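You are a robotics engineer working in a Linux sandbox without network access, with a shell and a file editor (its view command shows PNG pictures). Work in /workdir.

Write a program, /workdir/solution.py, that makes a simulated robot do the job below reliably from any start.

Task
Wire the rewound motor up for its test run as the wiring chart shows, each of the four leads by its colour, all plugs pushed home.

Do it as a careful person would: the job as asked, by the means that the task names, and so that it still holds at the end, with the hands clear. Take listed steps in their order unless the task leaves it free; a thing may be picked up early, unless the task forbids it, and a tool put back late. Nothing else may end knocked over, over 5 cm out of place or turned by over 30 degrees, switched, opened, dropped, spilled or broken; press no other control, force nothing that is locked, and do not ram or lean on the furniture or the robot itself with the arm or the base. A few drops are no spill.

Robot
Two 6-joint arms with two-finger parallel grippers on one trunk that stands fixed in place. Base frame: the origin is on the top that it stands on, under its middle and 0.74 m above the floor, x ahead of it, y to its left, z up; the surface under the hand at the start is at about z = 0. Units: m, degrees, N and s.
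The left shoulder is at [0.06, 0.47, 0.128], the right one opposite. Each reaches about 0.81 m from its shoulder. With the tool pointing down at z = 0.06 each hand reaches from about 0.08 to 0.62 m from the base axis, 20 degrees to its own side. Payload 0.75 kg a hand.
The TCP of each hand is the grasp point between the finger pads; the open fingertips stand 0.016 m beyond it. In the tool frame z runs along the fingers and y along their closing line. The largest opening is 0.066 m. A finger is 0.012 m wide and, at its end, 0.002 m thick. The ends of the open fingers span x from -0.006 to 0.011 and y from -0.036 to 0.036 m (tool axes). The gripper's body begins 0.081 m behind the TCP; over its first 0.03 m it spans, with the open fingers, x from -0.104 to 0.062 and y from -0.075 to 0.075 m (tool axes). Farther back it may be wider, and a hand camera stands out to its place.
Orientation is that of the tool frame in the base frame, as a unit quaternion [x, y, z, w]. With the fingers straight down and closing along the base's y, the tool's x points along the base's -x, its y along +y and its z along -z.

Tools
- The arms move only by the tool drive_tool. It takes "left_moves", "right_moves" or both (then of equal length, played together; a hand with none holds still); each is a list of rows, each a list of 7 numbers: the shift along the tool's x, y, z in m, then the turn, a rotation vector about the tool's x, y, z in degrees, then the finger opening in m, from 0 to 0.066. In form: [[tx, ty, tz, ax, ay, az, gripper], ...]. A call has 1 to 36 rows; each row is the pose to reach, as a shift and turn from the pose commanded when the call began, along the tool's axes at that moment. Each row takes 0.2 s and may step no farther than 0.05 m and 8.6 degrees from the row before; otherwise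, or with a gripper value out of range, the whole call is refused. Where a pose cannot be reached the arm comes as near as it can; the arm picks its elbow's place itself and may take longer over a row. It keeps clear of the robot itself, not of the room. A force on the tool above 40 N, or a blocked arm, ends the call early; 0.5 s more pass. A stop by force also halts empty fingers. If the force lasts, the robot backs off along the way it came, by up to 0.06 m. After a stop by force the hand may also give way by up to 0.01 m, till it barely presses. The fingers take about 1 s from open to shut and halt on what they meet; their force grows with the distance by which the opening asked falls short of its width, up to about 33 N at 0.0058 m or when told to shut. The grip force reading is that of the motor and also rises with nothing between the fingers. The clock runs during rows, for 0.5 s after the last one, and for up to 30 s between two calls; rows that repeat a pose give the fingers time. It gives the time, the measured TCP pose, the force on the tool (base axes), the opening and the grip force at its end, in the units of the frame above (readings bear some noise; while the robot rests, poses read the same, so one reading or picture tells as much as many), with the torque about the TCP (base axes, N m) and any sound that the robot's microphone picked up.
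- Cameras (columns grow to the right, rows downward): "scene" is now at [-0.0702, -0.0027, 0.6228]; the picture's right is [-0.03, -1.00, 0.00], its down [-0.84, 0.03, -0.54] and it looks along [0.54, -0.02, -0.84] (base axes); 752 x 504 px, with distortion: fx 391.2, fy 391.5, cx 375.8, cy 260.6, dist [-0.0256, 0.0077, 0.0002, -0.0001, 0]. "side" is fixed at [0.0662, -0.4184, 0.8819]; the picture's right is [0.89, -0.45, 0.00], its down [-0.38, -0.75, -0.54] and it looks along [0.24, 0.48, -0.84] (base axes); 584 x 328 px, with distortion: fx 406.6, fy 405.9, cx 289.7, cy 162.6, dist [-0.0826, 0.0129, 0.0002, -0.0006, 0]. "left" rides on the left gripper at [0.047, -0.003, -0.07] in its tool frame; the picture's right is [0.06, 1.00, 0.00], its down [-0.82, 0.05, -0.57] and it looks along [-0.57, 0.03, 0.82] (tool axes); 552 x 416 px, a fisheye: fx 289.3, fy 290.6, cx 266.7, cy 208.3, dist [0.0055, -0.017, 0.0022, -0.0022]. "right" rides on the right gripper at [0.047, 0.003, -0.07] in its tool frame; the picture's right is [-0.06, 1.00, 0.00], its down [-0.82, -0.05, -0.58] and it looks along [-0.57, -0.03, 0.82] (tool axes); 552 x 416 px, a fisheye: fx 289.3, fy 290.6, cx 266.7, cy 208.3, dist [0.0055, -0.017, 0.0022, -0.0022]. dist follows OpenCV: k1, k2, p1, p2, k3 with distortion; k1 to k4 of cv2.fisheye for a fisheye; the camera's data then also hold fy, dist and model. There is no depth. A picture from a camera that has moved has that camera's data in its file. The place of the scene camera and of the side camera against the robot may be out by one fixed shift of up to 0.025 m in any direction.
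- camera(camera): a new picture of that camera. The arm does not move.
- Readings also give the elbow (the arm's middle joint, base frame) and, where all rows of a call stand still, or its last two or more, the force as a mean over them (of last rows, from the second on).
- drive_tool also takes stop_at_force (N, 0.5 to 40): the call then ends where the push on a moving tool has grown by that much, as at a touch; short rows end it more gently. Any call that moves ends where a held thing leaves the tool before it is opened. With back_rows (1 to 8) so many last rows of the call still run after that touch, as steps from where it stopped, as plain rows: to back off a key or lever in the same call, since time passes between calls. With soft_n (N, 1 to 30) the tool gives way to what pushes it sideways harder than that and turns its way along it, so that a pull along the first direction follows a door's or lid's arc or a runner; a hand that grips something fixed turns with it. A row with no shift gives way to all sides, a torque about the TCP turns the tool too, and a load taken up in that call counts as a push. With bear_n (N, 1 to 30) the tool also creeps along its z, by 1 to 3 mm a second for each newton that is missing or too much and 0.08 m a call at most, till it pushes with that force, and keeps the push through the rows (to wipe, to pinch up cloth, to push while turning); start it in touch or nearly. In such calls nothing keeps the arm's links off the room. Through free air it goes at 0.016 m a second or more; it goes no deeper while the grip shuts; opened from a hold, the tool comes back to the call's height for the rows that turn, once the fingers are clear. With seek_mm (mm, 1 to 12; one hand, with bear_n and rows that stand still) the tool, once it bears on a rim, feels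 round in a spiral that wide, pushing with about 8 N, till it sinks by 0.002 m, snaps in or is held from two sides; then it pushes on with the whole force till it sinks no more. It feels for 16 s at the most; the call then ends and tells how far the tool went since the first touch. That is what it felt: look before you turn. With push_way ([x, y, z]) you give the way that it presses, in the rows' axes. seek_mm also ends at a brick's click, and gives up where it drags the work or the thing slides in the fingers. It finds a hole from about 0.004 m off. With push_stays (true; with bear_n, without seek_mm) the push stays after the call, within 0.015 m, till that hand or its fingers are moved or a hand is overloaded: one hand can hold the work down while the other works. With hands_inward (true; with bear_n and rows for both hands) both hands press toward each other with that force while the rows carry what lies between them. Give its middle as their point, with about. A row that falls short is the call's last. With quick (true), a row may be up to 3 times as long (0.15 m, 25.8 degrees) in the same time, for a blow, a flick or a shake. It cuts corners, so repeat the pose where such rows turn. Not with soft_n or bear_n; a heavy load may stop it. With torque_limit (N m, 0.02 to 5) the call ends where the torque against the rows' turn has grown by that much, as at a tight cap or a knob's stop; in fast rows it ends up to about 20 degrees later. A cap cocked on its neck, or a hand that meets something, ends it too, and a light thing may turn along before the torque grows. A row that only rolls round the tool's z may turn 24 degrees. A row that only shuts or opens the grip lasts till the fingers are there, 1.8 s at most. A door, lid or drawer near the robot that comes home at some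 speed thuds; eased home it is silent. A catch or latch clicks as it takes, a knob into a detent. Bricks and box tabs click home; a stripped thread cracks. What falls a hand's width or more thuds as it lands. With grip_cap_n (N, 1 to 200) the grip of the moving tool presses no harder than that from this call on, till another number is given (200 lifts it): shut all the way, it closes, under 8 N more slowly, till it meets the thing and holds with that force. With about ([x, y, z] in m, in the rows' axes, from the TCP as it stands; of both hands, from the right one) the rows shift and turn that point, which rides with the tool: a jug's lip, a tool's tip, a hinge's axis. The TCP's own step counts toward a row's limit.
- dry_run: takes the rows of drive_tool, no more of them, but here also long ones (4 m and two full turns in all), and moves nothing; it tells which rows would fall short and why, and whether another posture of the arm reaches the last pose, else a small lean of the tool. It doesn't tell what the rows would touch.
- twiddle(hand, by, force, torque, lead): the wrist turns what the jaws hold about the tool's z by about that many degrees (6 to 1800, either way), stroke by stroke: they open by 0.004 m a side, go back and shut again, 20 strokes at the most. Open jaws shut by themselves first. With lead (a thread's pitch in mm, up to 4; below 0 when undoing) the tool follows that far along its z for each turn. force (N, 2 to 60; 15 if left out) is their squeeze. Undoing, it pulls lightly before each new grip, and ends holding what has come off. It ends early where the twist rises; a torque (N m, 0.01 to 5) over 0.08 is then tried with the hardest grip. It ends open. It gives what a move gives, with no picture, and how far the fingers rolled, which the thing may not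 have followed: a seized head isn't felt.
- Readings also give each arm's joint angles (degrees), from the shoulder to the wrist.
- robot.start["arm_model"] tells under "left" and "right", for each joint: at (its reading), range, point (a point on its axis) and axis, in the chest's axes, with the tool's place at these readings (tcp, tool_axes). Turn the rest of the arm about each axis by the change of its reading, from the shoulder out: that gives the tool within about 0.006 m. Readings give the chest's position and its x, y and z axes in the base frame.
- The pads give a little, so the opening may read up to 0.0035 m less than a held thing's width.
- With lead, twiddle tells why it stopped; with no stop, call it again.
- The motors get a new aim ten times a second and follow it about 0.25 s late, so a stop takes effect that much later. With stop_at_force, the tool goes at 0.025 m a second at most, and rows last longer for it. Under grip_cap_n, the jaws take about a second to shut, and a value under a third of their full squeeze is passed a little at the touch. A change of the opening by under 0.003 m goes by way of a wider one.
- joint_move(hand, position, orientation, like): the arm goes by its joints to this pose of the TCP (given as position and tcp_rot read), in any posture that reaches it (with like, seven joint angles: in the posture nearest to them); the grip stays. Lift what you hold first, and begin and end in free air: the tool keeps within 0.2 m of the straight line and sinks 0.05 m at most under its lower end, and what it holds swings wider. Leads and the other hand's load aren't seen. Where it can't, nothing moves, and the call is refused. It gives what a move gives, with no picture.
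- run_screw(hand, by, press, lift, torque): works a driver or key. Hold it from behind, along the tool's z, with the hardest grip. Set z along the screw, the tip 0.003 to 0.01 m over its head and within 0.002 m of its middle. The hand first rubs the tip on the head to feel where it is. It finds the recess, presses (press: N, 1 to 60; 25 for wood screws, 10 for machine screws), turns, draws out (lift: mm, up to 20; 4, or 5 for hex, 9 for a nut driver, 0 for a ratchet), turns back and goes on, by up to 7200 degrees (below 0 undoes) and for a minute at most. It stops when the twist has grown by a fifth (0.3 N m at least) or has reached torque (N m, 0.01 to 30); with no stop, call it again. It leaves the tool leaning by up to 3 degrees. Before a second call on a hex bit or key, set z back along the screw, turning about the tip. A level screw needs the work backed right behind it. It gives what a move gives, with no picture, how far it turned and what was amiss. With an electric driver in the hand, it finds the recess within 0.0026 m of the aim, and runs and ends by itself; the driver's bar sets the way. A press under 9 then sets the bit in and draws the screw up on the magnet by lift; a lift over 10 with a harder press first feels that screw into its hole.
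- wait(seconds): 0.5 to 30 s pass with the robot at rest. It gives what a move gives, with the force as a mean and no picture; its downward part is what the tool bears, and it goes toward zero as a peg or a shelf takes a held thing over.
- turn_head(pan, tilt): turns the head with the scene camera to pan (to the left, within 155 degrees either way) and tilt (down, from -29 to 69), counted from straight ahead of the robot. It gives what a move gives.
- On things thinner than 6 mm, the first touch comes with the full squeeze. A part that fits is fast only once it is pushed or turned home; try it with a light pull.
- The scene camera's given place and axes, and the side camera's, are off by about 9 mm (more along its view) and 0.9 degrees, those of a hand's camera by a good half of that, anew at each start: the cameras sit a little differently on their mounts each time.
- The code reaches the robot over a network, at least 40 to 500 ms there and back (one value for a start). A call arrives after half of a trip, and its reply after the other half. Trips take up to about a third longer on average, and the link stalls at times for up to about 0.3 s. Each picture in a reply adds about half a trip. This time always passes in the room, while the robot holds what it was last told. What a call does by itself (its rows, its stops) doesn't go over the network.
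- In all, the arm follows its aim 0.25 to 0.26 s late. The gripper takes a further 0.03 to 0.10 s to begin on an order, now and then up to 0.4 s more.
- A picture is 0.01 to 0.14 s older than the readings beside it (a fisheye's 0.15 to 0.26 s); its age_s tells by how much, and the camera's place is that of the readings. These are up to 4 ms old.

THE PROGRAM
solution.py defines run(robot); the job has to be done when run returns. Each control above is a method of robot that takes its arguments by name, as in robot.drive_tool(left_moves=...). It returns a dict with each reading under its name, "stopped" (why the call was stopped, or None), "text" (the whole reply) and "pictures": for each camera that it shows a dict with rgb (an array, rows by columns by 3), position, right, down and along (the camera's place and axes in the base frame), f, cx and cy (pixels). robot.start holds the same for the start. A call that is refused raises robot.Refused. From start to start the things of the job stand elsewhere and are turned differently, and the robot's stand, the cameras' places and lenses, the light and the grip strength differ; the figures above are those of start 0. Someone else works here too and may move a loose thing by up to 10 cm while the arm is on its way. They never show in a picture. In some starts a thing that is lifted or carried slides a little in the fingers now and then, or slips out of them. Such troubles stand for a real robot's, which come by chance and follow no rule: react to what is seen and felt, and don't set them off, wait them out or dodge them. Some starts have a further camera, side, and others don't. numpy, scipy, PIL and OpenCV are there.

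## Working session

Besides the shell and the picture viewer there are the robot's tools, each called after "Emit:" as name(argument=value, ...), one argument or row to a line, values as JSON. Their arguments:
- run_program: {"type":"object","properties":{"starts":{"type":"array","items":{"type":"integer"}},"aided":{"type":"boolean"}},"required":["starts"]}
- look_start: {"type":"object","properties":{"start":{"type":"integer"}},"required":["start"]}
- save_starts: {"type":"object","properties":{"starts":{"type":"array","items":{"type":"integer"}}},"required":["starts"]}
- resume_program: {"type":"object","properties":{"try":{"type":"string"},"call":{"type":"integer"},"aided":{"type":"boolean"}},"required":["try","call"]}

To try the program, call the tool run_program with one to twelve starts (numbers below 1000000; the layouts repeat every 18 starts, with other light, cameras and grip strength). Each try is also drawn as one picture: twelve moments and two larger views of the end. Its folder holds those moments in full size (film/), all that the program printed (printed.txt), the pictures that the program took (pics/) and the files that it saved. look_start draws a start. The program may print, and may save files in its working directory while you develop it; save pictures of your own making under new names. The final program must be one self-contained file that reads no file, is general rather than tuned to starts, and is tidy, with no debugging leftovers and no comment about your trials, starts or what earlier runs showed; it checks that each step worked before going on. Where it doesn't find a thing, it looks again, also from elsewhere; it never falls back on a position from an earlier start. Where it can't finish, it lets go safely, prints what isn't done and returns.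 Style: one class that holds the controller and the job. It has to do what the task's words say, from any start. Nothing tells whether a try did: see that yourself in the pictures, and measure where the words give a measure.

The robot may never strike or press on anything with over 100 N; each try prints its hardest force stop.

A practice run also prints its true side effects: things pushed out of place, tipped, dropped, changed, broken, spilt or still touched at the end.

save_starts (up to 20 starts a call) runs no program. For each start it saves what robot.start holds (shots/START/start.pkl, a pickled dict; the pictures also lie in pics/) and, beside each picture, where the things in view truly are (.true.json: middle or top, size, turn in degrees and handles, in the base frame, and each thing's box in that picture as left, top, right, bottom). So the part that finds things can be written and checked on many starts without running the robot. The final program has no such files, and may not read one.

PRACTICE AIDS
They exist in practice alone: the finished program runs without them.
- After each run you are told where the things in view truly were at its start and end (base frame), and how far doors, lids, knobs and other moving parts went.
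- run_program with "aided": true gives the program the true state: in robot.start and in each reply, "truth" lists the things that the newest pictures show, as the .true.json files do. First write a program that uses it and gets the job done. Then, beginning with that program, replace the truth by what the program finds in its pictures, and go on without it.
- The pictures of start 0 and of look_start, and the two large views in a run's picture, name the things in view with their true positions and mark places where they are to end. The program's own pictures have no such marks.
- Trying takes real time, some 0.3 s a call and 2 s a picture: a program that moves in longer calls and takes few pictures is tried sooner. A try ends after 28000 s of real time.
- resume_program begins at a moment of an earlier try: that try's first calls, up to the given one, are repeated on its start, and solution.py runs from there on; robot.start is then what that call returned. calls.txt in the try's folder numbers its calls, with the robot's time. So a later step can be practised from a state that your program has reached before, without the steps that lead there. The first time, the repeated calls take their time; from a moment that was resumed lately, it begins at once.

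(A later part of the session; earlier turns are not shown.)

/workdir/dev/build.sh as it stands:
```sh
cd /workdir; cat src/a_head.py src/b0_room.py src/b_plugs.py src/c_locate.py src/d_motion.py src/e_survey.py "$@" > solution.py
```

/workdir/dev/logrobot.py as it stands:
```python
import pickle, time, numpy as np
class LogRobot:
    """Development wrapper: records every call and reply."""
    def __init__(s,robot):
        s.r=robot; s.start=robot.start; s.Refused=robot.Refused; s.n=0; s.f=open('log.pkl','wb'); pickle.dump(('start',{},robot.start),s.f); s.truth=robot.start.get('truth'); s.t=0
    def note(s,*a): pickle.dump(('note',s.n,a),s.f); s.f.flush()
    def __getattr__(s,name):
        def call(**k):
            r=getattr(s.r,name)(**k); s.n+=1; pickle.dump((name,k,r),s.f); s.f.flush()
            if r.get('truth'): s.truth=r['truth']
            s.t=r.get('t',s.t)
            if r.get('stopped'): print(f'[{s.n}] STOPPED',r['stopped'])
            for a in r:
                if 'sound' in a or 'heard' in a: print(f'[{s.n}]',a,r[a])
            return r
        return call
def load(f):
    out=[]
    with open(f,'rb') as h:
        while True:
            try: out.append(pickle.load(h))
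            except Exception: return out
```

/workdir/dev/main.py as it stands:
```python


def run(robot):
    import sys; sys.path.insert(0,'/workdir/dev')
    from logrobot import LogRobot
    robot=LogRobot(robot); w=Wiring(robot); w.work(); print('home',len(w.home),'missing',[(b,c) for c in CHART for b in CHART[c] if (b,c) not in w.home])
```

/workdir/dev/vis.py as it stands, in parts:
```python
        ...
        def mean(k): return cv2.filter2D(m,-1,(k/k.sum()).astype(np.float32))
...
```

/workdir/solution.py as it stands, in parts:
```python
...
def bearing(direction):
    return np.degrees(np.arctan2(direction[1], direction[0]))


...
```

```bash
cd /workdir && cat src/f_job.py
```

```text
    # --------------------------------------------------------------------------- finding plugs

    def lying_plugs(self, view, colour, middle, reach, level=BARREL):
        """The plugs of that colour which a picture shows lying within reach of a place."""
        steps = np.arange(-reach, reach, 0.001)
        hidden = np.maximum(view.fingers, block_mask(view, self.fixtures(), level))
        plugs = find_plugs(view, colour, grid(middle[0] + steps, middle[1] + steps, level), hidden)
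        plugs = [fit_plug(view, plug, np.diag([0.003, 0.003, 0.0007]), [0.15 * UP, 0.03 * np.cross(UP, plug.axis)])
                 for plug in plugs[:4] if plug.score > 0.45]
        return [plug for plug in plugs if plug.score + plug.agree.mean() > 1.38]

    def search(self, arm, colour):
        """Yields the loose plugs of a lead, looking from one place after another."""
        places = [plug.place for plug in self.last_seen[colour][:1]]
        places += [np.array([x, arm.side * y, 0]) for x, y in (
            (0.18, 0.29), (0.3, 0.34), (0.15, 0.15), (0.42, 0.33), (0.2, 0.41), (0.13, 0.03))]
        for place in places:
            arm.grip = OPEN
            if any(self.travel((arm, self.lookout(arm, place, 0.29, 0, lean, 0.12))) for lean in (-20, -8)):
                view = self.look(arm)
                for lead in CHART:
                    plugs = self.lying_plugs(view, lead, view.pose[:3, 3] + [0.06, 0, 0], 0.25)
                    self.last_seen[lead] = plugs or self.last_seen[lead]
                    if lead == colour:
                        wanted = plugs
                yield wanted

    def held_plug(self, arm, view, plug):
        """Where a picture shows the plug in the fingers, in the tool frame; else None."""
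        view = Record(**{**vars(view), "pose": arm.mount})
        sideways = np.array([0.0, 1, 0])
        normal = np.cross(plug.axis, sideways)
        plane = carry(frame(np.c_[plug.axis, sideways, normal], plug.place),
                      grid(np.arange(-0.05, 0.05, 0.001), np.arange(-0.03, 0.03, 0.001), 0))
        guesses = [plug] + find_plugs(view, plug.colour, plane, view.fingers, [0])[:1]
        fits = [fit_plug(view, guess, [0.004 * plug.axis, 0.0005 * sideways, 0.001 * normal],
                         [0.05 * sideways, 0.02 * normal]) for guess in guesses]
        best = max(fits, key=lambda fit: fit.agree[-11:].sum())
        self.robot.note("held", arm.name, view.q, self.tool(arm), plug, fits)
        best.axis = unit(best.axis * [1, 0, 1])
        return best if best.agree[-11:].sum() >= 6 else None

    def standing_plug(self, view, socket):
        """How far short of home a picture shows the plug in a socket; None if it shows none."""
        seat = self.socket(*socket) + HALF_BARREL * UP
        fits = [fit_plug(view, Record(colour=socket[1], place=seat + short * UP, axis=-UP, score=1),
                         np.diag([0.0007, 0.0007, 0.003]), np.eye(3)[:2] * 0.05)
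                for short in (0, 0.003, 0.006, 0.009)]
        best = max(fits, key=lambda fit: fit.agree[:-1].mean() + fit.agree[-11:-1].mean())
        self.robot.note("standing", socket, [((f.place - seat) * 1e3, f.agree[:-1].mean(), f.agree[-11:-1].mean()) for f in fits], len(view.marks))
        return best.place[2] - seat[2] if best.agree[:-1].mean() > 0.55 else None

    # ----------------------------------------------------------------------- picking a plug up

    def room_in(self, arm, stance, opening):
        """The clearance of an arm in a stance, reached from its resting posture."""
        q = self.solve(arm, pose_of(self.rest(arm)), arm.zero)
        for part in np.linspace(self.rest(arm), stance, 5)[1:]:
            q = self.solve(arm, pose_of(part), q)
            if q is None:
                return -1
        return self.clearance(arm, q, opening, self.obstacles())

    def plan_grasp(self, arm, plug, socket):
        """The best way to take a plug such that it can be put into that socket, or None."""
        yaw = (bearing(-plug.axis) + arm.side * 45 + 180) % 360 - 180 - arm.side * 45
        dip = np.degrees(np.arcsin(-plug.axis[2]))
        options = [(abs(lean - 33) + 1.5 * abs(tilt) + 6 * (opening < 0.024), lean, tilt, opening)
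                   for lean in (35, 30, 25, 20, 15) for tilt in (0, 10, -10, 20, -20, 28, -28)
                   for opening in (0.026, 0.019)]
        for cost, lean, tilt, opening in sorted(options):
            stance = np.r_[plug.place - 0.002 * plug.axis, yaw, -lean, tilt]
            room = self.room_in(arm, self.clear_of_bench(stance, opening), opening)
            if room > 0.001 and self.plan_seat(arm, in_grip(plug.colour, lean + dip), socket) is not None:
                return Record(plug=plug, stance=stance, opening=opening, cost=cost - 100 * min(room, 0.02))
        return None

    def clear_of_bench(self, stance, opening):
        """A grasp's stance, raised by what the lower fingertip of a tilted hand needs."""
        return raised(stance, max(0, opening / 2 * abs(np.sin(np.radians(stance[5]))) - 0.0007))

    def pick(self, arm, grasp, socket):
        """Closes in on a plug, looking on the way, and lifts it; gives how it lies in the hand."""
        colour = grasp.plug.colour
        for height, opening, reach in ((0.06, 0.045, 0.075), (0.02, None, 0.055)):
            arm.grip = opening or grasp.opening
            if not self.travel((arm, raised(grasp.stance, height))):
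                return None
            place = grasp.plug.place
            plugs = self.lying_plugs(self.look(arm), colour, place, reach)
            self.robot.note("lying", height, grasp, plugs)
            plugs.sort(key=lambda plug: np.linalg.norm(plug.place - place))
            grasp = plugs and self.plan_grasp(arm, plugs[0], socket)
            if not grasp:
                return None
        arm.grip = grasp.opening
        if not self.travel((arm, raised(grasp.stance, 0.015))):
            return None
        self.settle(arm, pose_of(raised(grasp.stance, 0.014)), GRIP, [0.0015, 0.0015, 0.004], 3)
        self.slide(arm, raised(self.clear_of_bench(grasp.stance, arm.grip), 0.002), pace=0.005)
        self.set_grip(arm, 0.016)
        for _ in range(3):
            self.slide(arm, self.clear_of_bench(grasp.stance, arm.grip), free=False)
            self.robot.note("down", stance_of(self.tool(arm)) - grasp.stance, self.reply[arm.name + "_force"])
            if stance_of(self.tool(arm))[2] < self.clear_of_bench(grasp.stance, arm.grip)[2] + 0.001:
                break
        self.set_grip(arm, 0) or self.set_grip(arm, 0)
        if not self.holding(arm):
            self.set_grip(arm, grasp.opening)
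            return None
        to_tool = inverse(self.tool(arm))
        held = Record(colour=colour, score=1, place=carry(to_tool, grasp.plug.place) * [1, 0, 1],
                      axis=unit(to_tool[:3, :3] @ grasp.plug.axis * [1, 0, 1]))
        self.slide(arm, raised(grasp.stance, 0.035))
        return self.held_plug(arm, self.look(arm), held) or held

    def holding(self, arm):
        return 0.008 < self.opening(arm) < 0.0128

    # ------------------------------------------------------------------------ putting a plug in

    def seat_stance(self, held, socket, yaw):
        """The stance in which a held plug is upright and home in a socket."""
        lean = np.degrees(np.arctan2(held.axis[0], held.axis[2]))
        nose = held.place + HALF_BARREL * held.axis
        return np.r_[self.socket(*socket) + attitude(yaw, lean) @ (GRIP - nose), yaw, lean, 0]

    def plan_seat(self, arm, held, socket):
        """The yaw that leaves the hand most room at a socket, or None if there is none."""
        best, most = None, 0
        for swing in (-8, 0, -16, -24, 10, -32, -40, 20):
            yaw = bearing(self.box_pose(socket[0])[:3, 0]) + arm.side * swing
            seat = self.seat_stance(held, socket, yaw)
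            room = min(self.room_in(arm, stance, 0.019) for stance in (seat, backed(seat, 0.04, 0.05)))
            if room > most:
                best, most = yaw, room
            if most > 0.003:
                break
        return best

    def push(self, arm, force, seek):
        """Presses the held plug down, feeling for the hole; True if it was heard to snap home."""
        way = self.tool(arm)[:3, :3].T @ -UP
        self.play((arm, [arm.order] * 6), bear_n=force, seek_mm=seek, push_way=way.tolist())
        self.robot.note("push", self.reply["text"], self.tool(arm))
        return "snap" in str(self.reply.get("heard"))

    def plug_in(self, arm, held, socket):
        """Carries a held plug to its socket and pushes it home."""
        yaw = self.plan_seat(arm, held, socket)
        if yaw is None or not self.travel((arm, backed(self.seat_stance(held, socket, yaw), 0.04, 0.05))):
            return False
        for height in (PIN + 0.012, PIN + 0.004):
            if not self.holding(arm):
                return False
            held = self.held_plug(arm, self.look(arm), held) or held
            self.slide(arm, raised(self.seat_stance(held, socket, yaw), height))
        tip = held.place + (HALF_BARREL + PIN) * held.axis
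        self.settle(arm, pose_of(raised(self.seat_stance(held, socket, yaw), PIN + 0.003)), tip,
                    [0.0008, 0.0008, 0.002], 4)
        self.robot.note("aim", socket, carry(self.tool(arm), tip) - self.socket(*socket), self.tool(arm), held, self.socket(*socket))
        if self.push(arm, 20, 4):
            self.home.add(socket)
        self.robot.note("pushed", socket, carry(self.tool(arm), tip) - self.socket(*socket))
        self.plugged.add(socket)
        self.set_grip(arm, 0.02)
        self.slide(arm, backed(stance_of(self.tool(arm)), 0.04, 0.02))
        self.standing_plug(self.look(arm), socket)
        return True

    # ---------------------------------------------------------------------------------- the job

    def wire(self, arm, socket):
        colour = socket[1]
        for plugs in self.search(arm, colour):
            grasps = sorted(filter(None, (self.plan_grasp(arm, plug, socket) for plug in plugs)), key=lambda grasp: grasp.cost)
            self.robot.note("grasps", socket, plugs, grasps)
            if grasps:
                self.last_seen[colour] = [plug for plug in plugs if plug is not grasps[0].plug]
                held = self.pick(arm, grasps[0], socket)
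                return bool(held) and self.plug_in(arm, held, socket)
        return False

    def work(self):
        if not self.survey():
            return
        for colour, ends in CHART.items():
            arm, other = self.arms if "supply" in ends else self.arms[::-1]
            self.travel((other, self.rest(other)))
            for box in ends:
                for _ in range(3):
                    if self.wire(arm, (box, colour)):
                        break
        self.travel((arm, self.rest(arm)))
```

```bash
cd /workdir && sh dev/build.sh src/f_job.py dev/main.py && python3 -c "import solution" && wc -l solution.py && cat dev/replay.py dev/t15.py dev/mont.py
```

```text
1207 solution.py
import sys; sys.path.insert(0,'/workdir/dev'); sys.path.insert(0,'/workdir')
from logrobot import load
class End(BaseException): pass
class Replay:
    """Feeds logged replies back in order."""
    class Refused(Exception): pass
    def __init__(s,run):
        L=load(f'/workdir/runs/{run}/log.pkl'); s.start=L[0][2]; s.L=[l for l in L[1:] if l[0]!='note']; s.notes=[l for l in L if l[0]=='note']; s.n=0; s.truth=s.start.get('truth')
    def note(s,*a): pass
    def __getattr__(s,name):
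        def call(**k):
            if s.n>=len(s.L) or s.L[s.n][0]!=name: raise End(s.n,name)
            r=s.L[s.n][2]; s.n+=1
            if r.get('truth'): s.truth=r['truth']
            return r
        return call
from replay import *
from solution import *
import pickle,time
np.set_printoptions(precision=3,suppress=True,linewidth=200)
BOX={0:(.273,.03),1:(.285,-.035),2:(.265,.025),3:(.27,.025),4:(.224,.02),5:(.272,.03),6:(.275,.035),7:(.28,.02),8:(.224,.02),9:(.275,.035),10:(.28,-.03),11:(.28,-.085),12:(.27,.035),13:(.224,.015),14:(.262,.025),15:(.272,.03),16:(.224,.035),17:(.268,.028)}
def fake(s):
    r=Record(start=pickle.load(open(f'/workdir/shots/{s}/start.pkl','rb'))); w=Wiring(r); x,y=BOX[s]
    for i,(n,dx,dy) in enumerate((('supply',.013,.16),('motor',0,0),('capacitor',.011,-.16))):
        w.slots[n]=slice(48+3*i,51+3*i); w.state[w.slots[n]]=[x+dx,y+dy,0]
    return w
if __name__=='__main__':
  for s in (0,1,4,11,17):
    w=fake(s); t=time.time(); out=[]
    for a,n in zip(w.arms,('supply','capacitor')):
        G=[np.array([x,a.side*y,z,a.side*yaw,lean,0]) for x,y,z,yaw,lean in ((0.27, 0.3, 0.2, -25, -15), (0.27, 0.15, 0.23, 0, -12), (0.33, 0.15, 0.23, 0, -12),(0.24, 0.13, 0.26, 0, -22), (0.3, 0.24, 0.26, 0, -20), (0.34, 0.2, 0.26, 0, 0))]
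        G+=[w.lookout(a,w.box_pose(m)[:3,3],h+.03*(m=='motor'),0,l) for m in (n,'motor') for h,l in((.16,35),(.18,-15))]+[w.rest(a)]+[w.lookout(a,np.array([x,a.side*y,0]),0.29,0,-22) for x,y in((0.17,0.3),(0.33,0.33),(0.16,0.16))]
        for g in G:
            way=w.route(a,g); out.append(way and len(way))
            if way: a.q=way[-1]
    print(s,out,time.time()-t)
import cv2, sys, numpy as np
def mont(ims,cols,out,size=None,labels=None):
    ims=[cv2.imread(i) if isinstance(i,str) else i for i in ims]
    h,w=size[::-1] if size else ims[0].shape[:2]
    ims=[cv2.resize(i,(w,h),interpolation=cv2.INTER_AREA) if i.shape[:2]!=(h,w) else i.copy() for i in ims]
    if labels:
        for i,l in zip(ims,labels):
            cv2.putText(i,l,(3,14),0,0.45,(0,0,0),3); cv2.putText(i,l,(3,14),0,0.45,(255,255,255),1)
    while len(ims)%cols: ims.append(np.zeros_like(ims[0]))
    cv2.imwrite(out,np.vstack([np.hstack(ims[k:k+cols]) for k in range(0,len(ims),cols)]))
if __name__=='__main__':
    import os
    mont(sys.argv[3:],int(sys.argv[2]),sys.argv[1],labels=[os.path.basename(a) for a in sys.argv[3:]],size=eval(os.environ.get('SZ','None')))
```

Emit:
run_program(
  starts=[5,19],
  aided=true,
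)

```text
start 5: the program ran to its end; ended at 322 s after 223 calls; force stops 0; side effects: none; picture: runs/009_start5/film.png
truly, at the start (base frame, m): red test lead middle [0.281, 0.315, 0.003]; red test plug middle [0.173, 0.325, 0.006], turned -84.0 degrees; red test plug middle [0.177, 0.283, 0.006], turned -84.0 degrees; black test lead middle [0.327, 0.423, 0.003]; black test plug middle [0.218, 0.424, 0.006], turned -80.0 degrees; black test plug middle [0.226, 0.383, 0.006], turned -80.0 degrees; yellow test lead middle [0.402, -0.435, 0.003]; yellow test plug middle [0.328, -0.356, 0.006], turned -126.0 degrees; yellow test plug middle [0.303, -0.389, 0.006], turned -126.0 degrees; blue test lead middle [0.334, -0.204, 0.003]; blue test plug middle [0.224, -0.198, 0.006], turned -74.0 degrees; blue test plug middle [0.236, -0.238, 0.006], turned -74.0 degrees; wiring chart middle [0.614, -0.029, 0.133], turned -90.0 degrees
truly, at the end (base frame, m): red test lead middle [0.301, 0.144, 0.06]; red test plug middle [0.272, 0.048, 0.052], turned -174.0 degrees; red test plug middle [0.231, 0.29, 0.011], turned 36.0 degrees; black test lead middle [0.313, 0.18, 0.082]; black test plug middle [0.272, 0.084, 0.052], turned -94.0 degrees; black test plug middle [0.246, 0.293, 0.009], turned 29.0 degrees; yellow test lead middle [0.306, -0.047, 0.134]; yellow test plug middle [0.283, -0.109, 0.052], turned -78.0 degrees; yellow test plug middle [0.272, 0.012, 0.052], turned 2.0 degrees; blue test lead middle [0.336, -0.181, 0.057]; blue test plug middle [0.231, -0.181, 0.006], turned -82.0 degrees; blue test plug middle [0.283, -0.151, 0.052], turned -86.0 degrees; slot insulator middle [0.231, 0.556, 0.028], turned 0.0 degrees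; slot insulator middle [0.231, 0.59, 0.028], turned 0.0 degrees; knurled lock nut middle [0.315, 0.58, 0.007], turned -90.0 degrees; slot insulator middle [0.231, 0.624, 0.028], turned 0.0 degrees
[70] STOPPED stopped in row 6 (left hand): it sank and bears again, or is held from two sides; the commanded pose is now the measured one
[70] heard snap
[115] STOPPED stopped in row 6 (left hand): it sank and bears again, or is held from two sides; the commanded pose is now the measured one
[115] heard snap
[139] STOPPED stopped in row 6 (right hand): it sank and bears again, or is held from two sides; the commanded pose is now the measured one
[139] heard snap
[164] STOPPED stopped in row 6 (right hand): it sank and bears again, or is held from two sides; the commanded pose is now the measured one
[164] heard snap
[194] STOPPED stopped in row 6 (right hand): it sank and bears again, or is held from two sides; the commanded pose is now the measured one
[194] heard snap
home 5 missing [('supply', 'red'), ('supply', 'black'), ('motor', 'blue')]

start 19: the program ran to its end; ended at 340 s after 215 calls; force stops 0; side effects: none; picture: runs/009_start19/film.png
truly, at the start (base frame, m): red test lead middle [0.409, 0.214, 0.003]; red test plug middle [0.317, 0.272, 0.006], turned -111.0 degrees; red test plug middle [0.302, 0.233, 0.006], turned -111.0 degrees; black test lead middle [0.285, 0.269, 0.003]; black test plug middle [0.22, 0.246, 0.006], turned -105.0 degrees; black test plug middle [0.209, 0.206, 0.006], turned -105.0 degrees; yellow test lead middle [0.36, -0.39, 0.003]; yellow test plug middle [0.26, -0.35, 0.006], turned -101.0 degrees; yellow test plug middle [0.252, -0.391, 0.006], turned -101.0 degrees; blue test lead middle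 [0.257, -0.297, 0.003]; blue test plug middle [0.161, -0.246, 0.006], turned -107.0 degrees; blue test plug middle [0.149, -0.287, 0.006], turned -107.0 degrees; wiring chart middle [0.613, 0.004, 0.133], turned -90.0 degrees
truly, at the end (base frame, m): red test lead middle [0.319, 0.084, 0.068]; red test plug middle [0.285, 0.161, 0.052], turned -97.0 degrees; red test plug middle [0.274, -0.014, 0.046], turned 93.0 degrees; black test lead middle [0.284, 0.27, 0.003]; black test plug middle [0.218, 0.247, 0.006], turned -104.0 degrees; black test plug middle [0.209, 0.206, 0.006], turned -105.0 degrees; yellow test lead middle [0.345, -0.135, 0.068]; yellow test plug middle [0.283, -0.159, 0.052], turned -86.0 degrees; yellow test plug middle [0.285, -0.04, 0.046], turned -137.0 degrees; blue test lead middle [0.333, -0.068, 0.088]; blue test plug middle [0.272, -0.074, 0.052], turned -51.0 degrees; blue test plug middle [0.272, -0.047, 0.063], turned -129.0 degrees; knurled lock nut middle [0.315, 0.53, 0.007], turned -90.0 degrees; black shaft collar middle [0.315, 0.6, 0.01], turned -90.0 degrees; insulator peg board middle [0.23, 0.608, 0.012], turned -90.0 degrees; slot insulator middle [0.231, 0.676, 0.028], turned 0.0 degrees
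[38] STOPPED stopped in row 6 (left hand): it sank and bears again, or is held from two sides; the commanded pose is now the measured one
[38] heard snap
[64] STOPPED stopped in row 6 (left hand): it sank and bears again, or is held from two sides; the commanded pose is now the measured one
[125] STOPPED stopped in row 6 (right hand): it sank and bears again, or is held from two sides; the commanded pose is now the measured one
[125] heard snap
[183] STOPPED stopped in row 6 (right hand): it sank and bears again, or is held from two sides; the commanded pose is now the measured one
[211] STOPPED stopped in row 6 (right hand): it sank and bears again, or is held from two sides; the commanded pose is now the measured one
[211] heard snap
home 3 missing [('motor', 'red'), ('supply', 'black'), ('motor', 'black'), ('motor', 'yellow'), ('capacitor', 'blue')]
```

View /workdir/runs/009_start5/film.png

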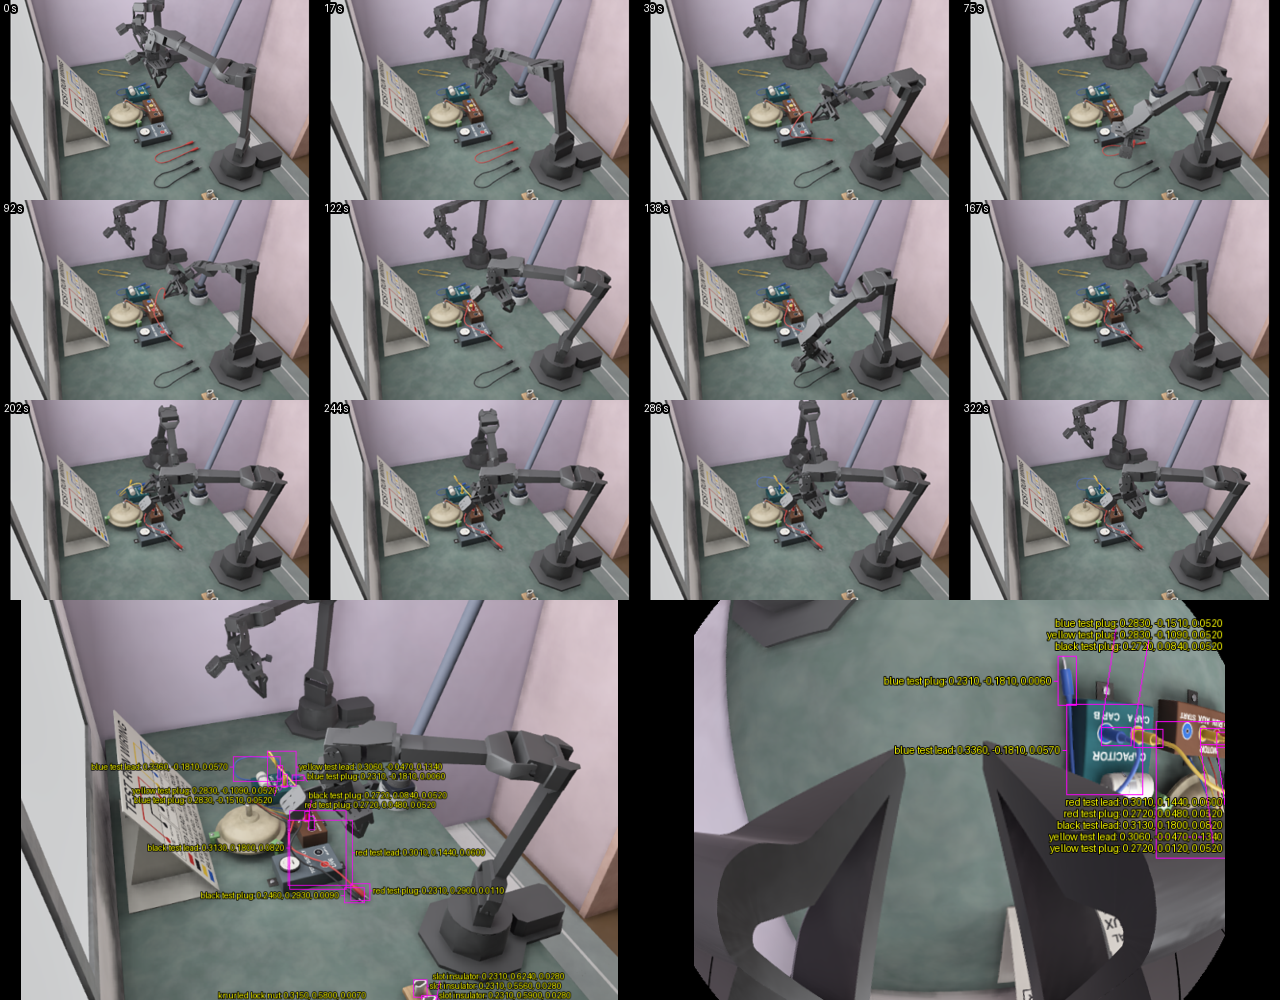

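```bash
cd /workdir && cat > dev/notes.py <<'EOF'
import sys; sys.path.insert(0,'/workdir/dev'); sys.path.insert(0,'/workdir')
from logrobot import load
from solution import *
np.set_printoptions(precision=1,suppress=True,linewidth=200)
def P(p): return f"{p.place*1e3} y{bearing(-p.axis):.0f} s{p.score:.2f} a{getattr(p,'agree',np.zeros(1)).mean():.2f}"
def H(p): return f"{p.place*1e3} l{np.degrees(np.arctan2(p.axis[0],p.axis[2])):.1f} a{getattr(p,'agree',np.zeros(1))[-11:].sum():.0f}"
def S(s): return f"{np.r_[s[:3]*1e3,s[3:]]}"
if __name__=='__main__':
    L=load(f'/workdir/runs/{sys.argv[1]}/log.pkl'); a=int(sys.argv[2]) if len(sys.argv)>2 else 0; b=int(sys.argv[3]) if len(sys.argv)>3 else 9999
    n=0; last=None
    for l in L[1:]:
        if l[0]!='note':
            n+=1
            if l[0]=='drive_tool': last=l[2]
            continue
        if not a<=n<=b: continue
        k,*x=l[2]
        if k=='grasps': s=f"{x[0]} "+' | '.join(P(p) for p in x[1])+' -> '+' | '.join(S(g.stance) for g in x[2][:1])
        elif k=='lying': s=f"{x[0]} "+' | '.join(P(p) for p in x[2])
        elif k=='down': s=S(x[0])+str(x[1])
        elif k=='held': s=H(x[3])+' -> '+' | '.join(H(p) for p in x[4])+f" w{last[x[0]+'_grip_width']*1e3:.1f}"
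        elif k=='aim' or k=='pushed': s=f"{x[0]} {x[1]*1e3}"
        elif k=='push': continue
        elif k=='standing': s=' | '.join(f"{a} {b:.2f} {c:.2f}" for a,b,c in x[1])+f" m{x[2]}"
        else: s=' '.join(str(v) for v in x)
        print(n,k,s)
EOF
python3 dev/notes.py 009_start5
```

```text
20 grasps ('supply', 'red') [182.5 281.    6.2] y5 s0.76 a0.91 | [178.8 322.9   6.3] y4 s0.75 a0.86 -> [180.8 323.1   6.3   4.5 -35.    0. ]
22 lying 0.06 [180.5 321.9   6.6] y5 s0.97 a1.00
24 lying 0.02 [180.5 321.8   6.3] y5 s0.80 a1.00
28 down [ 0.7 -1.4  0.6 -0.2 -0.3 -0.1][-4.5, 1.8, 0.5]
31 held [ 4.1  0.  14.5] l52.4 a0 -> [ 4.5 -0.  13.7] l53.2 a11 | [ 6.5  0.1 17.4] l52.3 a0 w10.7
33 held [ 4.5 -0.  13.7] l53.2 a11 -> [ 4.   0.  14.9] l54.0 a10 | [ 6.3 -0.  16.6] l53.2 a1 w10.9
35 held [ 4.   0.  14.9] l54.0 a10 -> [ 3.9  0.1 15.5] l60.6 a10 | [ 3.7  0.1 15.5] l53.1 a8 w10.9
37 aim ('supply', 'red') [ 0.  -0.3  3.3]
38 pushed ('supply', 'red') [ 3.8 -1.8 -8.8]
41 standing [-0.   0.  -0.7] 0.18 0.60 | [-0.   0.   2.5] 0.00 0.00 | [ 0.  -0.   6.2] 0.00 0.00 | [ 0.  -0.   9.5] 0.00 0.00 m0
44 grasps ('motor', 'red') [216.5 270.8   6.2] y-9 s0.94 a0.94 | [250.4 254.8   6.2] y60 s0.80 a0.80 -> [251.4 256.5   6.1  60.2 -35.    0. ]
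46 lying 0.06 [249.5 255.4   6.3] y66 s0.68 a0.91
48 lying 0.02 [249.4 255.5   6.9] y66 s0.75 a0.91
55 down [ 6.4 -1.4  3.8  0.6 -0.3 -0.1][-5.8, 1.3, 1.1]
56 down [ 3.9 -1.9  2.   0.1 -0.4 -0.9][8.0, -1.5, 1.7]
57 down [ 0.1 -1.4  2.1  0.3 -0.5  0.4][2.4, 0.0, 3.9]
60 held [ 0.9 -0.  13.5] l52.5 a0 -> [ 1.5 -0.1 12.6] l43.2 a9 | [ 0.7  0.1 14.4] l48.1 a6 w10.5
62 held [ 1.5 -0.1 12.6] l43.2 a9 -> [ 1.   0.2 14.7] l39.8 a10 | [ 3.3  0.1 15.6] l43.8 a2 w10.5
64 held [ 1.   0.2 14.7] l39.8 a10 -> [ 0.4  0.2 15.5] l44.1 a11 | [ 1.7  0.3 17. ] l39.3 a1 w10.5
69 aim ('motor', 'red') [-1.1 -0.7  3.4]
70 pushed ('motor', 'red') [  5.   -1.1 -18.6]
73 standing [-0.  -0.4 -2.4] 0.76 1.00 | [ 0.  -0.2  2.9] 0.35 0.10 | [ 0.  -0.3  6.9] 0.53 0.10 | [-0.1 -0.3  7.8] 0.32 0.00 m38
76 grasps ('supply', 'black')  -> 
78 grasps ('supply', 'black') [225.7 421.9   5.8] y9 s0.77 a1.00 | [232.7 380.5   5.9] y9 s0.77 a1.00 -> [234.7 380.9   5.9   9.5 -35.    0. ]
80 lying 0.06 [233.  379.8   6. ] y9 s0.73 a1.00
82 lying 0.02 
84 grasps ('supply', 'black') [227.2 422.9   5.9] y9 s0.85 a0.97 | [234.  381.3   5.9] y9 s0.80 a0.97 -> [236.  381.6   6.    9.1 -35.    0. ]
86 lying 0.06 
88 grasps ('supply', 'black') [226.9 422.5   5.8] y9 s0.83 a1.00 | [233.9 381.    5.9] y9 s0.81 a1.00 -> [235.9 381.3   5.9   9.3 -35.    0. ]
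90 lying 0.06 [233.3 380.1   5.7] y10 s0.82 a1.00
92 lying 0.02 
94 grasps ('motor', 'black') [227.4 423.    5.9] y9 s0.86 a1.00 -> [229.3 423.3   5.9   9.  -35.    0. ]
96 lying 0.06 [226.7 421.6   5.7] y10 s0.67 a1.00
98 lying 0.02 [226.8 421.6   6. ] y9 s0.77 a0.86
102 down [ 0.2 -0.9 -0.3 -0.2  0.  -0.1][-1.0, -0.8, 2.7]
105 held [ 4.1  0.  12.8] l52.9 a0 -> [ 4.5 -0.1 11.9] l53.6 a11 | [ 7.2  0.  16.2] l53.0 a0 w10.5
107 held [ 4.5 -0.1 11.9] l53.6 a11 -> [ 3.8  0.1 13.6] l59.2 a11 | [ 4.8  0.  13.9] l54.4 a3 w10.7
109 held [ 3.8  0.1 13.6] l59.2 a11 -> [ 3.8  0.  13.6] l55.6 a11 | [ 5.3  0.1 15.3] l57.0 a1 w10.7
114 aim ('motor', 'black') [ 0.2 -0.2  3.4]
115 pushed ('motor', 'black') [  2.3  -0.8 -14.7]
118 standing [-0.6  0.1 -1.3] 0.88 0.70 | [0.2 0.1 2.4] 0.68 0.20 | [0.2 0.2 6.6] 0.50 0.00 | [-0.2  0.1 10.9] 0.47 0.40 m27
121 grasps ('capacitor', 'yellow') [ 291.9 -389.6    5.9] y-37 s1.00 a0.80 | [ 319.3 -358.1    6.1] y-36 s0.99 a0.77 -> [ 320.9 -359.3    6.1  -36.3  -20.     0. ]
123 lying 0.06 [ 322.7 -360.1    5.3] y-37 s1.00 a0.97
125 lying 0.02 [ 322.6 -360.6    5. ] y-37 s0.98 a0.97
129 down [-0.   0.7  0.9 -0.1 -0.2  0.2][1.7, 0.6, 2.9]
132 held [ 3.  -0.  13.3] l67.6 a0 -> [ 2.6 -0.  14.1] l68.7 a11 | [ 2.6 -0.  14.1] l68.7 a11 w10.7
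134 held [ 2.6 -0.  14.1] l68.7 a11 -> [ 2.  -0.1 15.3] l70.2 a8 | [ 2.  -0.1 15.3] l70.7 a8 w10.7
136 held [ 2.  -0.1 15.3] l70.2 a8 -> [ 2.4 -0.  14.5] l72.8 a8 | [ 2.5 -0.1 14.4] l72.4 a9 w10.7
138 aim ('capacitor', 'yellow') [ 0.5 -0.5  2.8]
139 pushed ('capacitor', 'yellow') [  3.9   0.3 -20.3]
142 standing [ 0.3 -0.6  0.8] 0.88 1.00 | [ 0.3 -0.7  0.8] 0.91 1.00 | [ 0.1 -0.5  6.5] 0.38 0.00 | [ 0.4 -0.4  9.3] 0.35 0.20 m0
145 grasps ('motor', 'yellow') [ 293.3 -291.     5.8] y63 s0.98 a1.00 -> [ 294.2 -289.2    5.8   62.7  -15.     0. ]
147 lying 0.06 [ 293.5 -288.8    5.2] y63 s0.98 a0.97
149 lying 0.02 [ 293.  -289.8    4.9] y63 s0.99 a0.80
153 down [-0.4 -0.1  0.9  0.  -0.1  0. ][-4.1, -4.8, -0.2]
156 held [ 4.  -0.  13.8] l74.2 a0 -> [ 2.8 -0.1 14.3] l73.4 a9 | [ 2.8 -0.1 14.2] l73.5 a8 w10.7
159 held [ 2.8 -0.1 14.3] l73.4 a9 -> [ 2.8 -0.1 14.4] l73.3 a6 | [ 2.8 -0.1 14.4] l73.5 a5 w10.7
161 held [ 2.8 -0.1 14.4] l73.3 a6 -> [ 2.5 -0.1 14.9] l72.4 a8 | [ 2.7 -0.1 14.7] l73.0 a5 w10.7
163 aim ('motor', 'yellow') [ 0.4 -0.2  3. ]
164 pushed ('motor', 'yellow') [  3.6   2.7 -20.6]
167 standing [ 0.6 -0.2  1.9] 0.91 1.00 | [ 0.6 -0.2  1.9] 0.94 1.00 | [ 0.3 -0.4  5.6] 0.59 0.20 | [ 0.3 -0.5  8.3] 0.41 0.00 m0
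171 grasps ('capacitor', 'blue') [ 230.1 -240.     6.1] y14 s1.00 a0.89 | [ 219.7 -199.5    6.2] y15 s0.91 a0.71 -> [ 232.1 -239.5    6.2   14.1  -15.     0. ]
173 lying 0.06 [ 230.3 -239.7    5.9] y15 s0.93 a0.97
175 lying 0.02 [ 229.5 -239.9    5.2] y15 s0.93 a0.83
180 down [ 0.3  0.2 -0.2  0.1  0.1  0. ][-3.3, -4.8, 1.3]
183 held [ 5.4 -0.  13. ] l74.5 a0 -> [ 3.2 -0.1 12.7] l70.1 a11 | [ 3.2 -0.  12.7] l73.0 a11 w10.7
186 held [ 3.2 -0.1 12.7] l70.1 a11 -> [ 2.8 -0.  13.8] l69.5 a9 | [ 2.8  0.  13.8] l69.5 a9 w10.7
188 held [ 2.8 -0.  13.8] l69.5 a9 -> [ 3.2 -0.1 13. ] l72.1 a11 | [ 5.3  0.  15.3] l68.9 a2 w10.7
193 aim ('capacitor', 'blue') [-0.1 -1.6  2. ]
194 pushed ('capacitor', 'blue') [  1.5   1.  -19.8]
197 standing [ 0.2 -0.6  1. ] 0.88 1.00 | [ 0.2 -0.6  1. ] 0.88 1.00 | [ 0.2 -0.7  5.6] 0.47 0.00 | [ 0.9 -0.6 11.3] 0.41 0.20 m0
200 grasps ('motor', 'blue') [ 226.8 -193.7    6. ] y12 s1.00 a0.91 -> [ 228.7 -193.3    6.1   12.3  -15.    20. ]
202 lying 0.06 [ 227.5 -193.3    5.3] y12 s1.00 a0.89
204 grasps ('motor', 'blue') [ 227.3 -197.6    6.2] y15 s0.95 a0.74 -> [ 229.3 -197.1    6.1   15.   -15.    20. ]
206 lying 0.06 [ 227.4 -193.3    5.8] y14 s1.00 a0.94
208 lying 0.02 [ 227.6 -192.6    5.6] y13 s0.91 a0.94
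210 grasps ('motor', 'blue') [ 227.8 -196.6    6.2] y15 s0.88 a0.74 -> [ 229.7 -196.1    6.2   14.7  -15.    20. ]
212 lying 0.06 [ 227.2 -193.     5.8] y13 s1.00 a0.89
214 lying 0.02 [ 227.3 -192.7    5.6] y13 s0.97 a0.97
218 down [-2.2  2.9  8.6  0.4  0.2  1.1][-14.0, -11.5, 19.4]
219 down [-2.2  2.9  8.6  0.6  0.2  1.1][-12.6, -10.7, 23.0]
220 down [-2.3  2.8  8.6  0.5  0.2  1. ][-9.0, -9.3, 25.3]
```

```bash
cd /workdir && python3 dev/notes.py 009_start19 | cut -c1-170; ls runs/009_start5/pics | head -30 | tr '\n' ' '; python3 - <<'EOF'
import sys; sys.path.insert(0,'dev')
from logrobot import load
for r in ('009_start5','009_start19'):
  for l in load(f'runs/{r}/log.pkl'):
    if l[0]=='note' and l[2][0]=='push':
        t=l[2][1].split('\n'); print(l[1],[x for x in t if not x.startswith(('left_','right_','chest','head','t:'))], [x for x in t if 'force' in x and 'gripper' not in x][:2])
EOF
```

```text
20 grasps ('supply', 'red') [304.7 234.    6.1] y-22 s0.79 a0.89 | [320.2 272.7   6. ] y-21 s0.69 a0.77 -> [322.1 272.    5.9 -21.5 -35.    0. ]
22 lying 0.06 [322.  271.2   6.1] y-22 s1.00 a0.94
24 lying 0.02 [321.8 271.3   6.4] y-22 s1.00 a0.97
28 down [ 0.2 -0.5 -0.   0.1  0.  -0.2][-5.4, 2.2, 0.6]
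31 held [ 4.7  0.  13.6] l52.8 a0 -> [ 4.  -0.  14.6] l54.1 a11 | [ 7.2 -0.3 16.2] l51.9 a0 w10.3
34 held [ 4.  -0.  14.6] l54.1 a11 -> [ 3.4  0.  16.3] l51.7 a10 | [ 7.6 -0.3 16.8] l58.8 a2 w10.3
36 held [ 3.4  0.  16.3] l51.7 a10 -> [ 3.3  0.  16.5] l56.7 a9 | [ 3.3  0.  16.5] l56.7 a9 w10.3
37 aim ('supply', 'red') [ 0.1 -0.2  4.7]
38 pushed ('supply', 'red') [  3.5  -0.6 -15.3]
41 standing [ 0.4 -0.2 -1.3] 0.88 1.00 | [-0.3 -0.1  1.5] 0.62 0.20 | [ 0.1 -0.1  5.7] 0.41 0.00 | [ 0.1 -0.3  7.7] 0.38 0.00 m8
43 grasps ('motor', 'red') [287.2 219.6   6.1] y-59 s0.80 a0.97 -> [288.2 217.9   6.1 -58.9 -15.  -20. ]
45 lying 0.06 [287.4 218.5   6.5] y-62 s0.94 a0.86
47 lying 0.02 [287.5 217.    5.7] y-66 s0.95 a0.63
52 down [-0.6  0.4  3.8 -0.8  0.2 -0.4][-7.8, 8.1, 7.7]
53 down [-0.3  0.5  3.7 -0.9  0.2 -0.3][-2.6, 4.2, 10.9]
54 down [-0.3  0.6  3.7 -0.9  0.2 -0.3][-5.8, 7.6, 9.5]
57 held [ 2.1  0.  15.3] l69.7 a0 -> [ 4.4  0.2 16. ] l69.4 a1 | [ 4.9  0.4 15. ] l67.4 a5 w10.3
60 held [ 2.1  0.  15.3] l69.7 a0 -> [ 2.6  0.2 15.8] l68.8 a1 | [ 4.9 -0.1 17.2] l70.3 a6 w10.3
62 held [ 4.9 -0.1 17.2] l70.3 a6 -> [ 4.4  0.2 17.4] l67.0 a9 | [ 4.7  0.4 18.6] l72.1 a4 w10.3
63 aim ('motor', 'red') [ 0.  -0.1  2. ]
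64 pushed ('motor', 'red') [ -5.2 -13.  -19.8]
67 standing [ 0.1  0.5 -0.9] 0.18 0.40 | [0.2 0.4 4. ] 0.21 0.30 | [-0.3 -1.4  7.8] 0.18 0.30 | [-0.2 -0.9  9.9] 0.15 0.00 m0
70 grasps ('supply', 'black') [222.  248.4   5.8] y-15 s0.83 a0.97 | [213.  207.1   5.9] y-16 s0.81 a0.97 -> [223.9 247.9   5.8 -14.7 -25.    0. ]
72 lying 0.06 [222.4 248.7   5.6] y-15 s0.82 a0.89
74 lying 0.02 
76 grasps ('supply', 'black') [222.1 248.5   5.8] y-15 s0.79 a0.97 | [213.  207.3   5.9] y-16 s0.77 a0.97 -> [224.1 248.    5.8 -14.6 -25.    0. ]
78 lying 0.06 [222.1 248.4   5.7] y-15 s0.77 a0.94
80 lying 0.02 
82 grasps ('supply', 'black') [212.8 207.3   5.8] y-15 s0.86 a0.97 | [222.1 248.5   5.9] y-15 s0.85 a1.00 -> [224.  248.    6.  -15.1 -25.    0. ]
84 lying 0.06 [222.3 248.5   5.6] y-15 s0.77 a0.91
86 lying 0.02 
88 grasps ('motor', 'black') [222.  248.4   5.8] y-15 s0.83 a0.97 | [212.9 207.2   5.9] y-16 s0.79 a0.97 -> [224.  247.9   5.8 -14.6 -25.    0. ]
90 lying 0.06 [222.4 248.8   5.6] y-15 s0.80 a0.97
92 lying 0.02 
94 grasps ('motor', 'black') [212.8 207.3   5.9] y-16 s0.82 a1.00 | [221.9 248.6   5.9] y-15 s0.81 a0.97 -> [223.8 248.1   5.9 -15.1 -25.    0. ]
96 lying 0.06 [222.2 248.6   5.4] y-15 s0.80 a0.91
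98 lying 0.02 
100 grasps ('motor', 'black') [221.9 248.6   5.9] y-15 s0.80 a1.00 | [212.8 207.4   6. ] y-16 s0.80 a0.97 -> [223.8 248.1   5.9 -15.  -25.    0. ]
102 lying 0.06 [222.  248.6   5.3] y-15 s0.78 a1.00
104 lying 0.02 
107 grasps ('capacitor', 'yellow') [ 259.3 -349.     5.8] y-12 s0.98 a0.94 -> [ 261.2 -349.4    5.8  -11.6  -35.     0. ]
109 lying 0.06 [ 258.7 -348.7    6.3] y-11 s0.92 a1.00
111 lying 0.02 [ 259.1 -349.1    6.9] y-11 s0.98 a1.00
115 down [-0.5 -0.1 -0.3 -0.1 -0.3  0.1][-0.5, 0.1, 2.4]
118 held [ 3.5 -0.  12.4] l53.4 a0 -> [ 3.9  0.1 13. ] l52.5 a11 | [ 6.3 -0.1 16. ] l53.7 a0 w10.3
120 held [ 3.9  0.1 13. ] l52.5 a11 -> [ 2.8 -0.1 14.9] l54.9 a11 | [ 6.9 -0.2 16.2] l51.7 a0 w10.3
122 held [ 2.8 -0.1 14.9] l54.9 a11 -> [ 2.8 -0.2 15.1] l55.2 a11 | [ 6.7 -0.2 18.2] l53.4 a1 w10.3
124 aim ('capacitor', 'yellow') [-0.1  0.6  3.6]
125 pushed ('capacitor', 'yellow') [  3.2   0.  -16.1]
128 standing [ 0.9 -0.  -0.4] 0.85 1.00 | [ 0.  -0.1  1.6] 0.47 0.00 | [ 0.1 -0.1  7.4] 0.35 0.00 | [ 0.  -0.1  7.5] 0.35 0.00 m7
130 grasps ('motor', 'yellow') [ 256.  -344.7    6.2] y50 s1.00 a0.97 -> [ 257.3 -343.1    6.2   49.7  -20.     0. ]
132 lying 0.06 [ 255.5 -344.8    6. ] y50 s1.00 a1.00
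134 lying 0.02 [ 255.9 -344.7    5.7] y51 s1.00 a0.97
138 down [-0.3 -0.   0.1 -0.1 -0.   0.1][-4.1, -3.5, 0.1]
141 held [ 3.8  0.  12.9] l66.9 a0 -> [ 3.5 -0.1 13.7] l66.0 a9 | [ 3.5 -0.1 13.8] l66.1 a9 w10.3
144 held [ 3.5 -0.1 13.7] l66.0 a9 -> [ 2.8 -0.  15.1] l62.6 a10 | [ 3.1 -0.  14.8] l66.2 a9 w10.6
146 held [ 2.8 -0.  15.1] l62.6 a10 -> [ 2.9 -0.2 14.9] l64.4 a10 | [ 2.9 -0.2 15. ] l64.5 a10 w10.6
151 aim ('motor', 'yellow') [-0.1 -0.3  2.1]
152 pushed ('motor', 'yellow') [-1.1  6.9 -1. ]
155 standing [-0.2 -0.7  1.4] 0.29 0.60 | [-0.2 -0.7  1.4] 0.29 0.60 | [-0.1 -1.   6.1] 0.06 0.10 | [-0.   0.   8.2] 0.00 0.00 m0
158 grasps ('capacitor', 'blue') [ 149.7 -284.9    6.1] y-17 s0.99 a0.94 | [ 161.9 -245.     6.1] y-18 s0.99 a0.91 -> [ 151.6 -285.5    6.2  -16.5  -35.     0. ]
160 lying 0.06 [ 149.5 -285.4    6.2] y-16 s0.98 a0.94
162 lying 0.02 [ 149.8 -285.3    6.7] y-17 s0.96 a0.94
169 down [ 4.2  1.3  1.5 -0.   0.7  0.2][-0.8, -0.2, -4.0]
170 down [-0.2  0.8 -1.4  0.1 -0.4  0.2][2.9, 0.3, 5.8]
173 held [ 3.8 -0.  11.5] l53.1 a0 -> [ 4.5  0.  10.9] l52.9 a11 | [ 6.5 -0.1 15.3] l52.5 a0 w10.3
175 held [ 4.5  0.  10.9] l52.9 a11 -> [ 3.8 -0.2 12.4] l55.5 a10 | [ 8.  -0.  14.9] l52.8 a0 w10.3
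177 held [ 3.8 -0.2 12.4] l55.5 a10 -> [ 3.4 -0.2 13.5] l57.1 a9 | [ 6.8 -0.1 15.8] l52.4 a2 w10.3
182 aim ('capacitor', 'blue') [ 8.5  5.1 14.7]
183 pushed ('capacitor', 'blue') [  9.3   6.4 -21.8]
186 standing [ 0.1  0.2 -2.2] 0.21 0.60 | [0.  0.  3.8] 0.00 0.00 | [ 0.  -0.5  6.3] 0.03 0.00 | [-0.  -0.   9.4] 0.06 0.20 m4
188 grasps ('motor', 'blue') [ 176.  -249.6    6. ] y-16 s0.95 a0.94 -> [ 177.9 -250.1    6.   -16.2  -25.     0. ]
190 lying 0.06 [ 176.1 -249.8    6.3] y-16 s0.94 a1.00
192 lying 0.02 [ 175.8 -249.6    6. ] y-16 s0.96 a1.00
197 down [3.3 3.8 2.3 0.2 0.3 0.6][-2.6, -3.3, 0.9]
198 down [ 0.7 -1.5 -0.9 -0.   0.2 -0.1][1.6, 2.5, 0.1]
201 held [ 5.2  0.  12.4] l64.0 a0 -> [ 5.6 -0.1 12.8] l63.9 a11 | [ 8.3 -0.1 15. ] l64.1 a0 w10.6
203 held [ 5.6 -0.1 12.8] l63.9 a11 -> [ 5.  -0.1 14.3] l64.5 a10 | [ 5.  -0.1 14.3] l64.5 a10 w10.6
205 held [ 5.  -0.1 14.3] l64.5 a10 -> [ 4.6 -0.1 15.1] l64.0 a10 | [ 4.6 -0.1 15.1] l63.9 a10 w10.6
210 aim ('motor', 'blue') [-0.1  1.1  4. ]
211 pushed ('motor', 'blue') [  3.5   1.1 -15.8]
214 standing [ 0.3 -0.3 -0.6] 0.94 1.00 | [ 0.2 -0.4  3.5] 0.62 0.20 | [ 0.6 -0.3  3.9] 0.59 0.10 | [ 0.2 -0.4  8.3] 0.35 0.00 m0
000_left.json 000_left.png 000_right.json 000_right.png 000_scene.json 000_scene.png 000_side.json 000_side.png 002_left.json 002_left.png 003_right.json 003_right.png 005_left.json 005_left.png 006_right.json 006_right.png 009_left.json 009_left.png 010_right.json 010_right.png 013_left.json 013_left.png 014_right.json 014_right.png 018_left.json 018_left.png 020_left.json 020_left.png 024_left.json 024_left.png 38 ["left joints allow a turn about the tool's z of: [310.0, -30.0]", 'the left tool went since the first touch: [0.0023, 0.0017, -0.0082]'] ['left_force: [-6.9, -8.5, 9.3]', 'left_mean force: [-1.35,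 0.53, 10.89]']
70 ["left joints allow a turn about the tool's z of: [280.0, -60.0]", 'the left tool went since the first touch: [0.0048, 0.0017, -0.0166]', 'heard: snap', 'stopped in row 6 (left hand): it sank and bears again, or is held from two sides; the commanded pose is now the measured one'] ['left_force: [-2.8, -0.9, 4.2]', 'left_mean force: [-0.48, -0.42, 9.43]']
115 ["left joints allow a turn about the tool's z of: [300.0, -40.0]", 'the left tool went since the first touch: [0.001, -0.0006, -0.0071]', 'heard: snap', 'stopped in row 6 (left hand): it sank and bears again, or is held from two sides; the commanded pose is now the measured one'] ['left_force: [-0.8, 1.2, 1.7]', 'left_mean force: [-2.45, 1.36, 8.68]']
139 ["right joints allow a turn about the tool's z of: [20.0, -320.0]", 'the right tool went since the first touch: [0.0008, 0.0005, -0.0133]', 'heard: snap', 'stopped in row 6 (right hand): it sank and bears again, or is held from two sides; the commanded pose is now the measured one'] ['left_force: [-1.8, 0.3, -2.6]', 'left_mean force: [-1.34, 0.61, -0.22]']
164 ["right joints allow a turn about the tool's z of: [20.0, -320.0]", 'the right tool went since the first touch: [-0.0001, 0.001, -0.0144]', 'heard: snap', 'stopped in row 6 (right hand): it sank and bears again, or is held from two sides; the commanded pose is now the measured one'] ['left_force: [-0.1, 0.0, 0.2]', 'left_mean force: [0.27, -0.03, 0.18]']
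194 ["right joints allow a turn about the tool's z of: [10.0, -330.0]", 'the right tool went since the first touch: [0.0007, 0.0005, -0.0133]', 'heard: snap', 'stopped in row 6 (right hand): it sank and bears again, or is held from two sides; the commanded pose is now the measured one'] ['left_force: [-1.6, 1.0, -1.3]', 'left_mean force: [1.58, -0.88, -0.26]']
38 ["left joints allow a turn about the tool's z of: [310.0, -30.0]", 'the left tool went since the first touch: [0.0012, -0.0002, -0.0067]', 'heard: snap', 'stopped in row 6 (left hand): it sank and bears again, or is held from two sides; the commanded pose is now the measured one'] ['left_force: [-1.9, 0.3, 2.5]', 'left_mean force: [-0.6, 2.03, 9.71]']
64 ["left joints allow a turn about the tool's z of: [310.0, -30.0]", 'the left tool went since the first touch: [-0.0062, -0.0049, -0.0156]', 'stopped in row 6 (left hand): it sank and bears again, or is held from two sides; the commanded pose is now the measured one'] ['left_force: [-0.2, 2.5, 2.0]', 'left_mean force: [-1.3, 5.55, 9.29]']
125 ["right joints allow a turn about the tool's z of: [30.0, -310.0]", 'the right tool went since the first touch: [0.001, 0.0002, -0.0073]', 'heard: snap', 'stopped in row 6 (right hand): it sank and bears again, or is held from two sides; the commanded pose is now the measured one'] ['left_force: [-0.8, 0.4, -0.5]', 'left_mean force: [1.78, -0.99, -0.42]']
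152 ["right joints allow a turn about the tool's z of: [30.0, -310.0]", 'the right tool went since the first touch: [-0.0024, 0.0015, -0.0006]'] ['left_force: [0.3, 0.0, 0.2]', 'left_mean force: [0.0, -0.08, -0.06]']
183 ["right joints allow a turn about the tool's z of: [10.0, -330.0]", 'the right tool went since the first touch: [-0.0039, -0.0065, -0.0211]', 'stopped in row 6 (right hand): it sank and bears again, or is held from two sides; the commanded pose is now the measured one'] ['left_force: [-1.0, 0.1, -0.7]', 'left_mean force: [-0.62, 0.42, 0.05]']
211 ["right joints allow a turn about the tool's z of: [20.0, -320.0]", 'the right tool went since the first touch: [0.0016, -0.0039, -0.0152]', 'heard: snap', 'stopped in row 6 (right hand): it sank and bears again, or is held from two sides; the commanded pose is now the measured one'] ['left_force: [0.1, 0.0, 0.8]', 'left_mean force: [0.08, -0.08, -0.03]']
```

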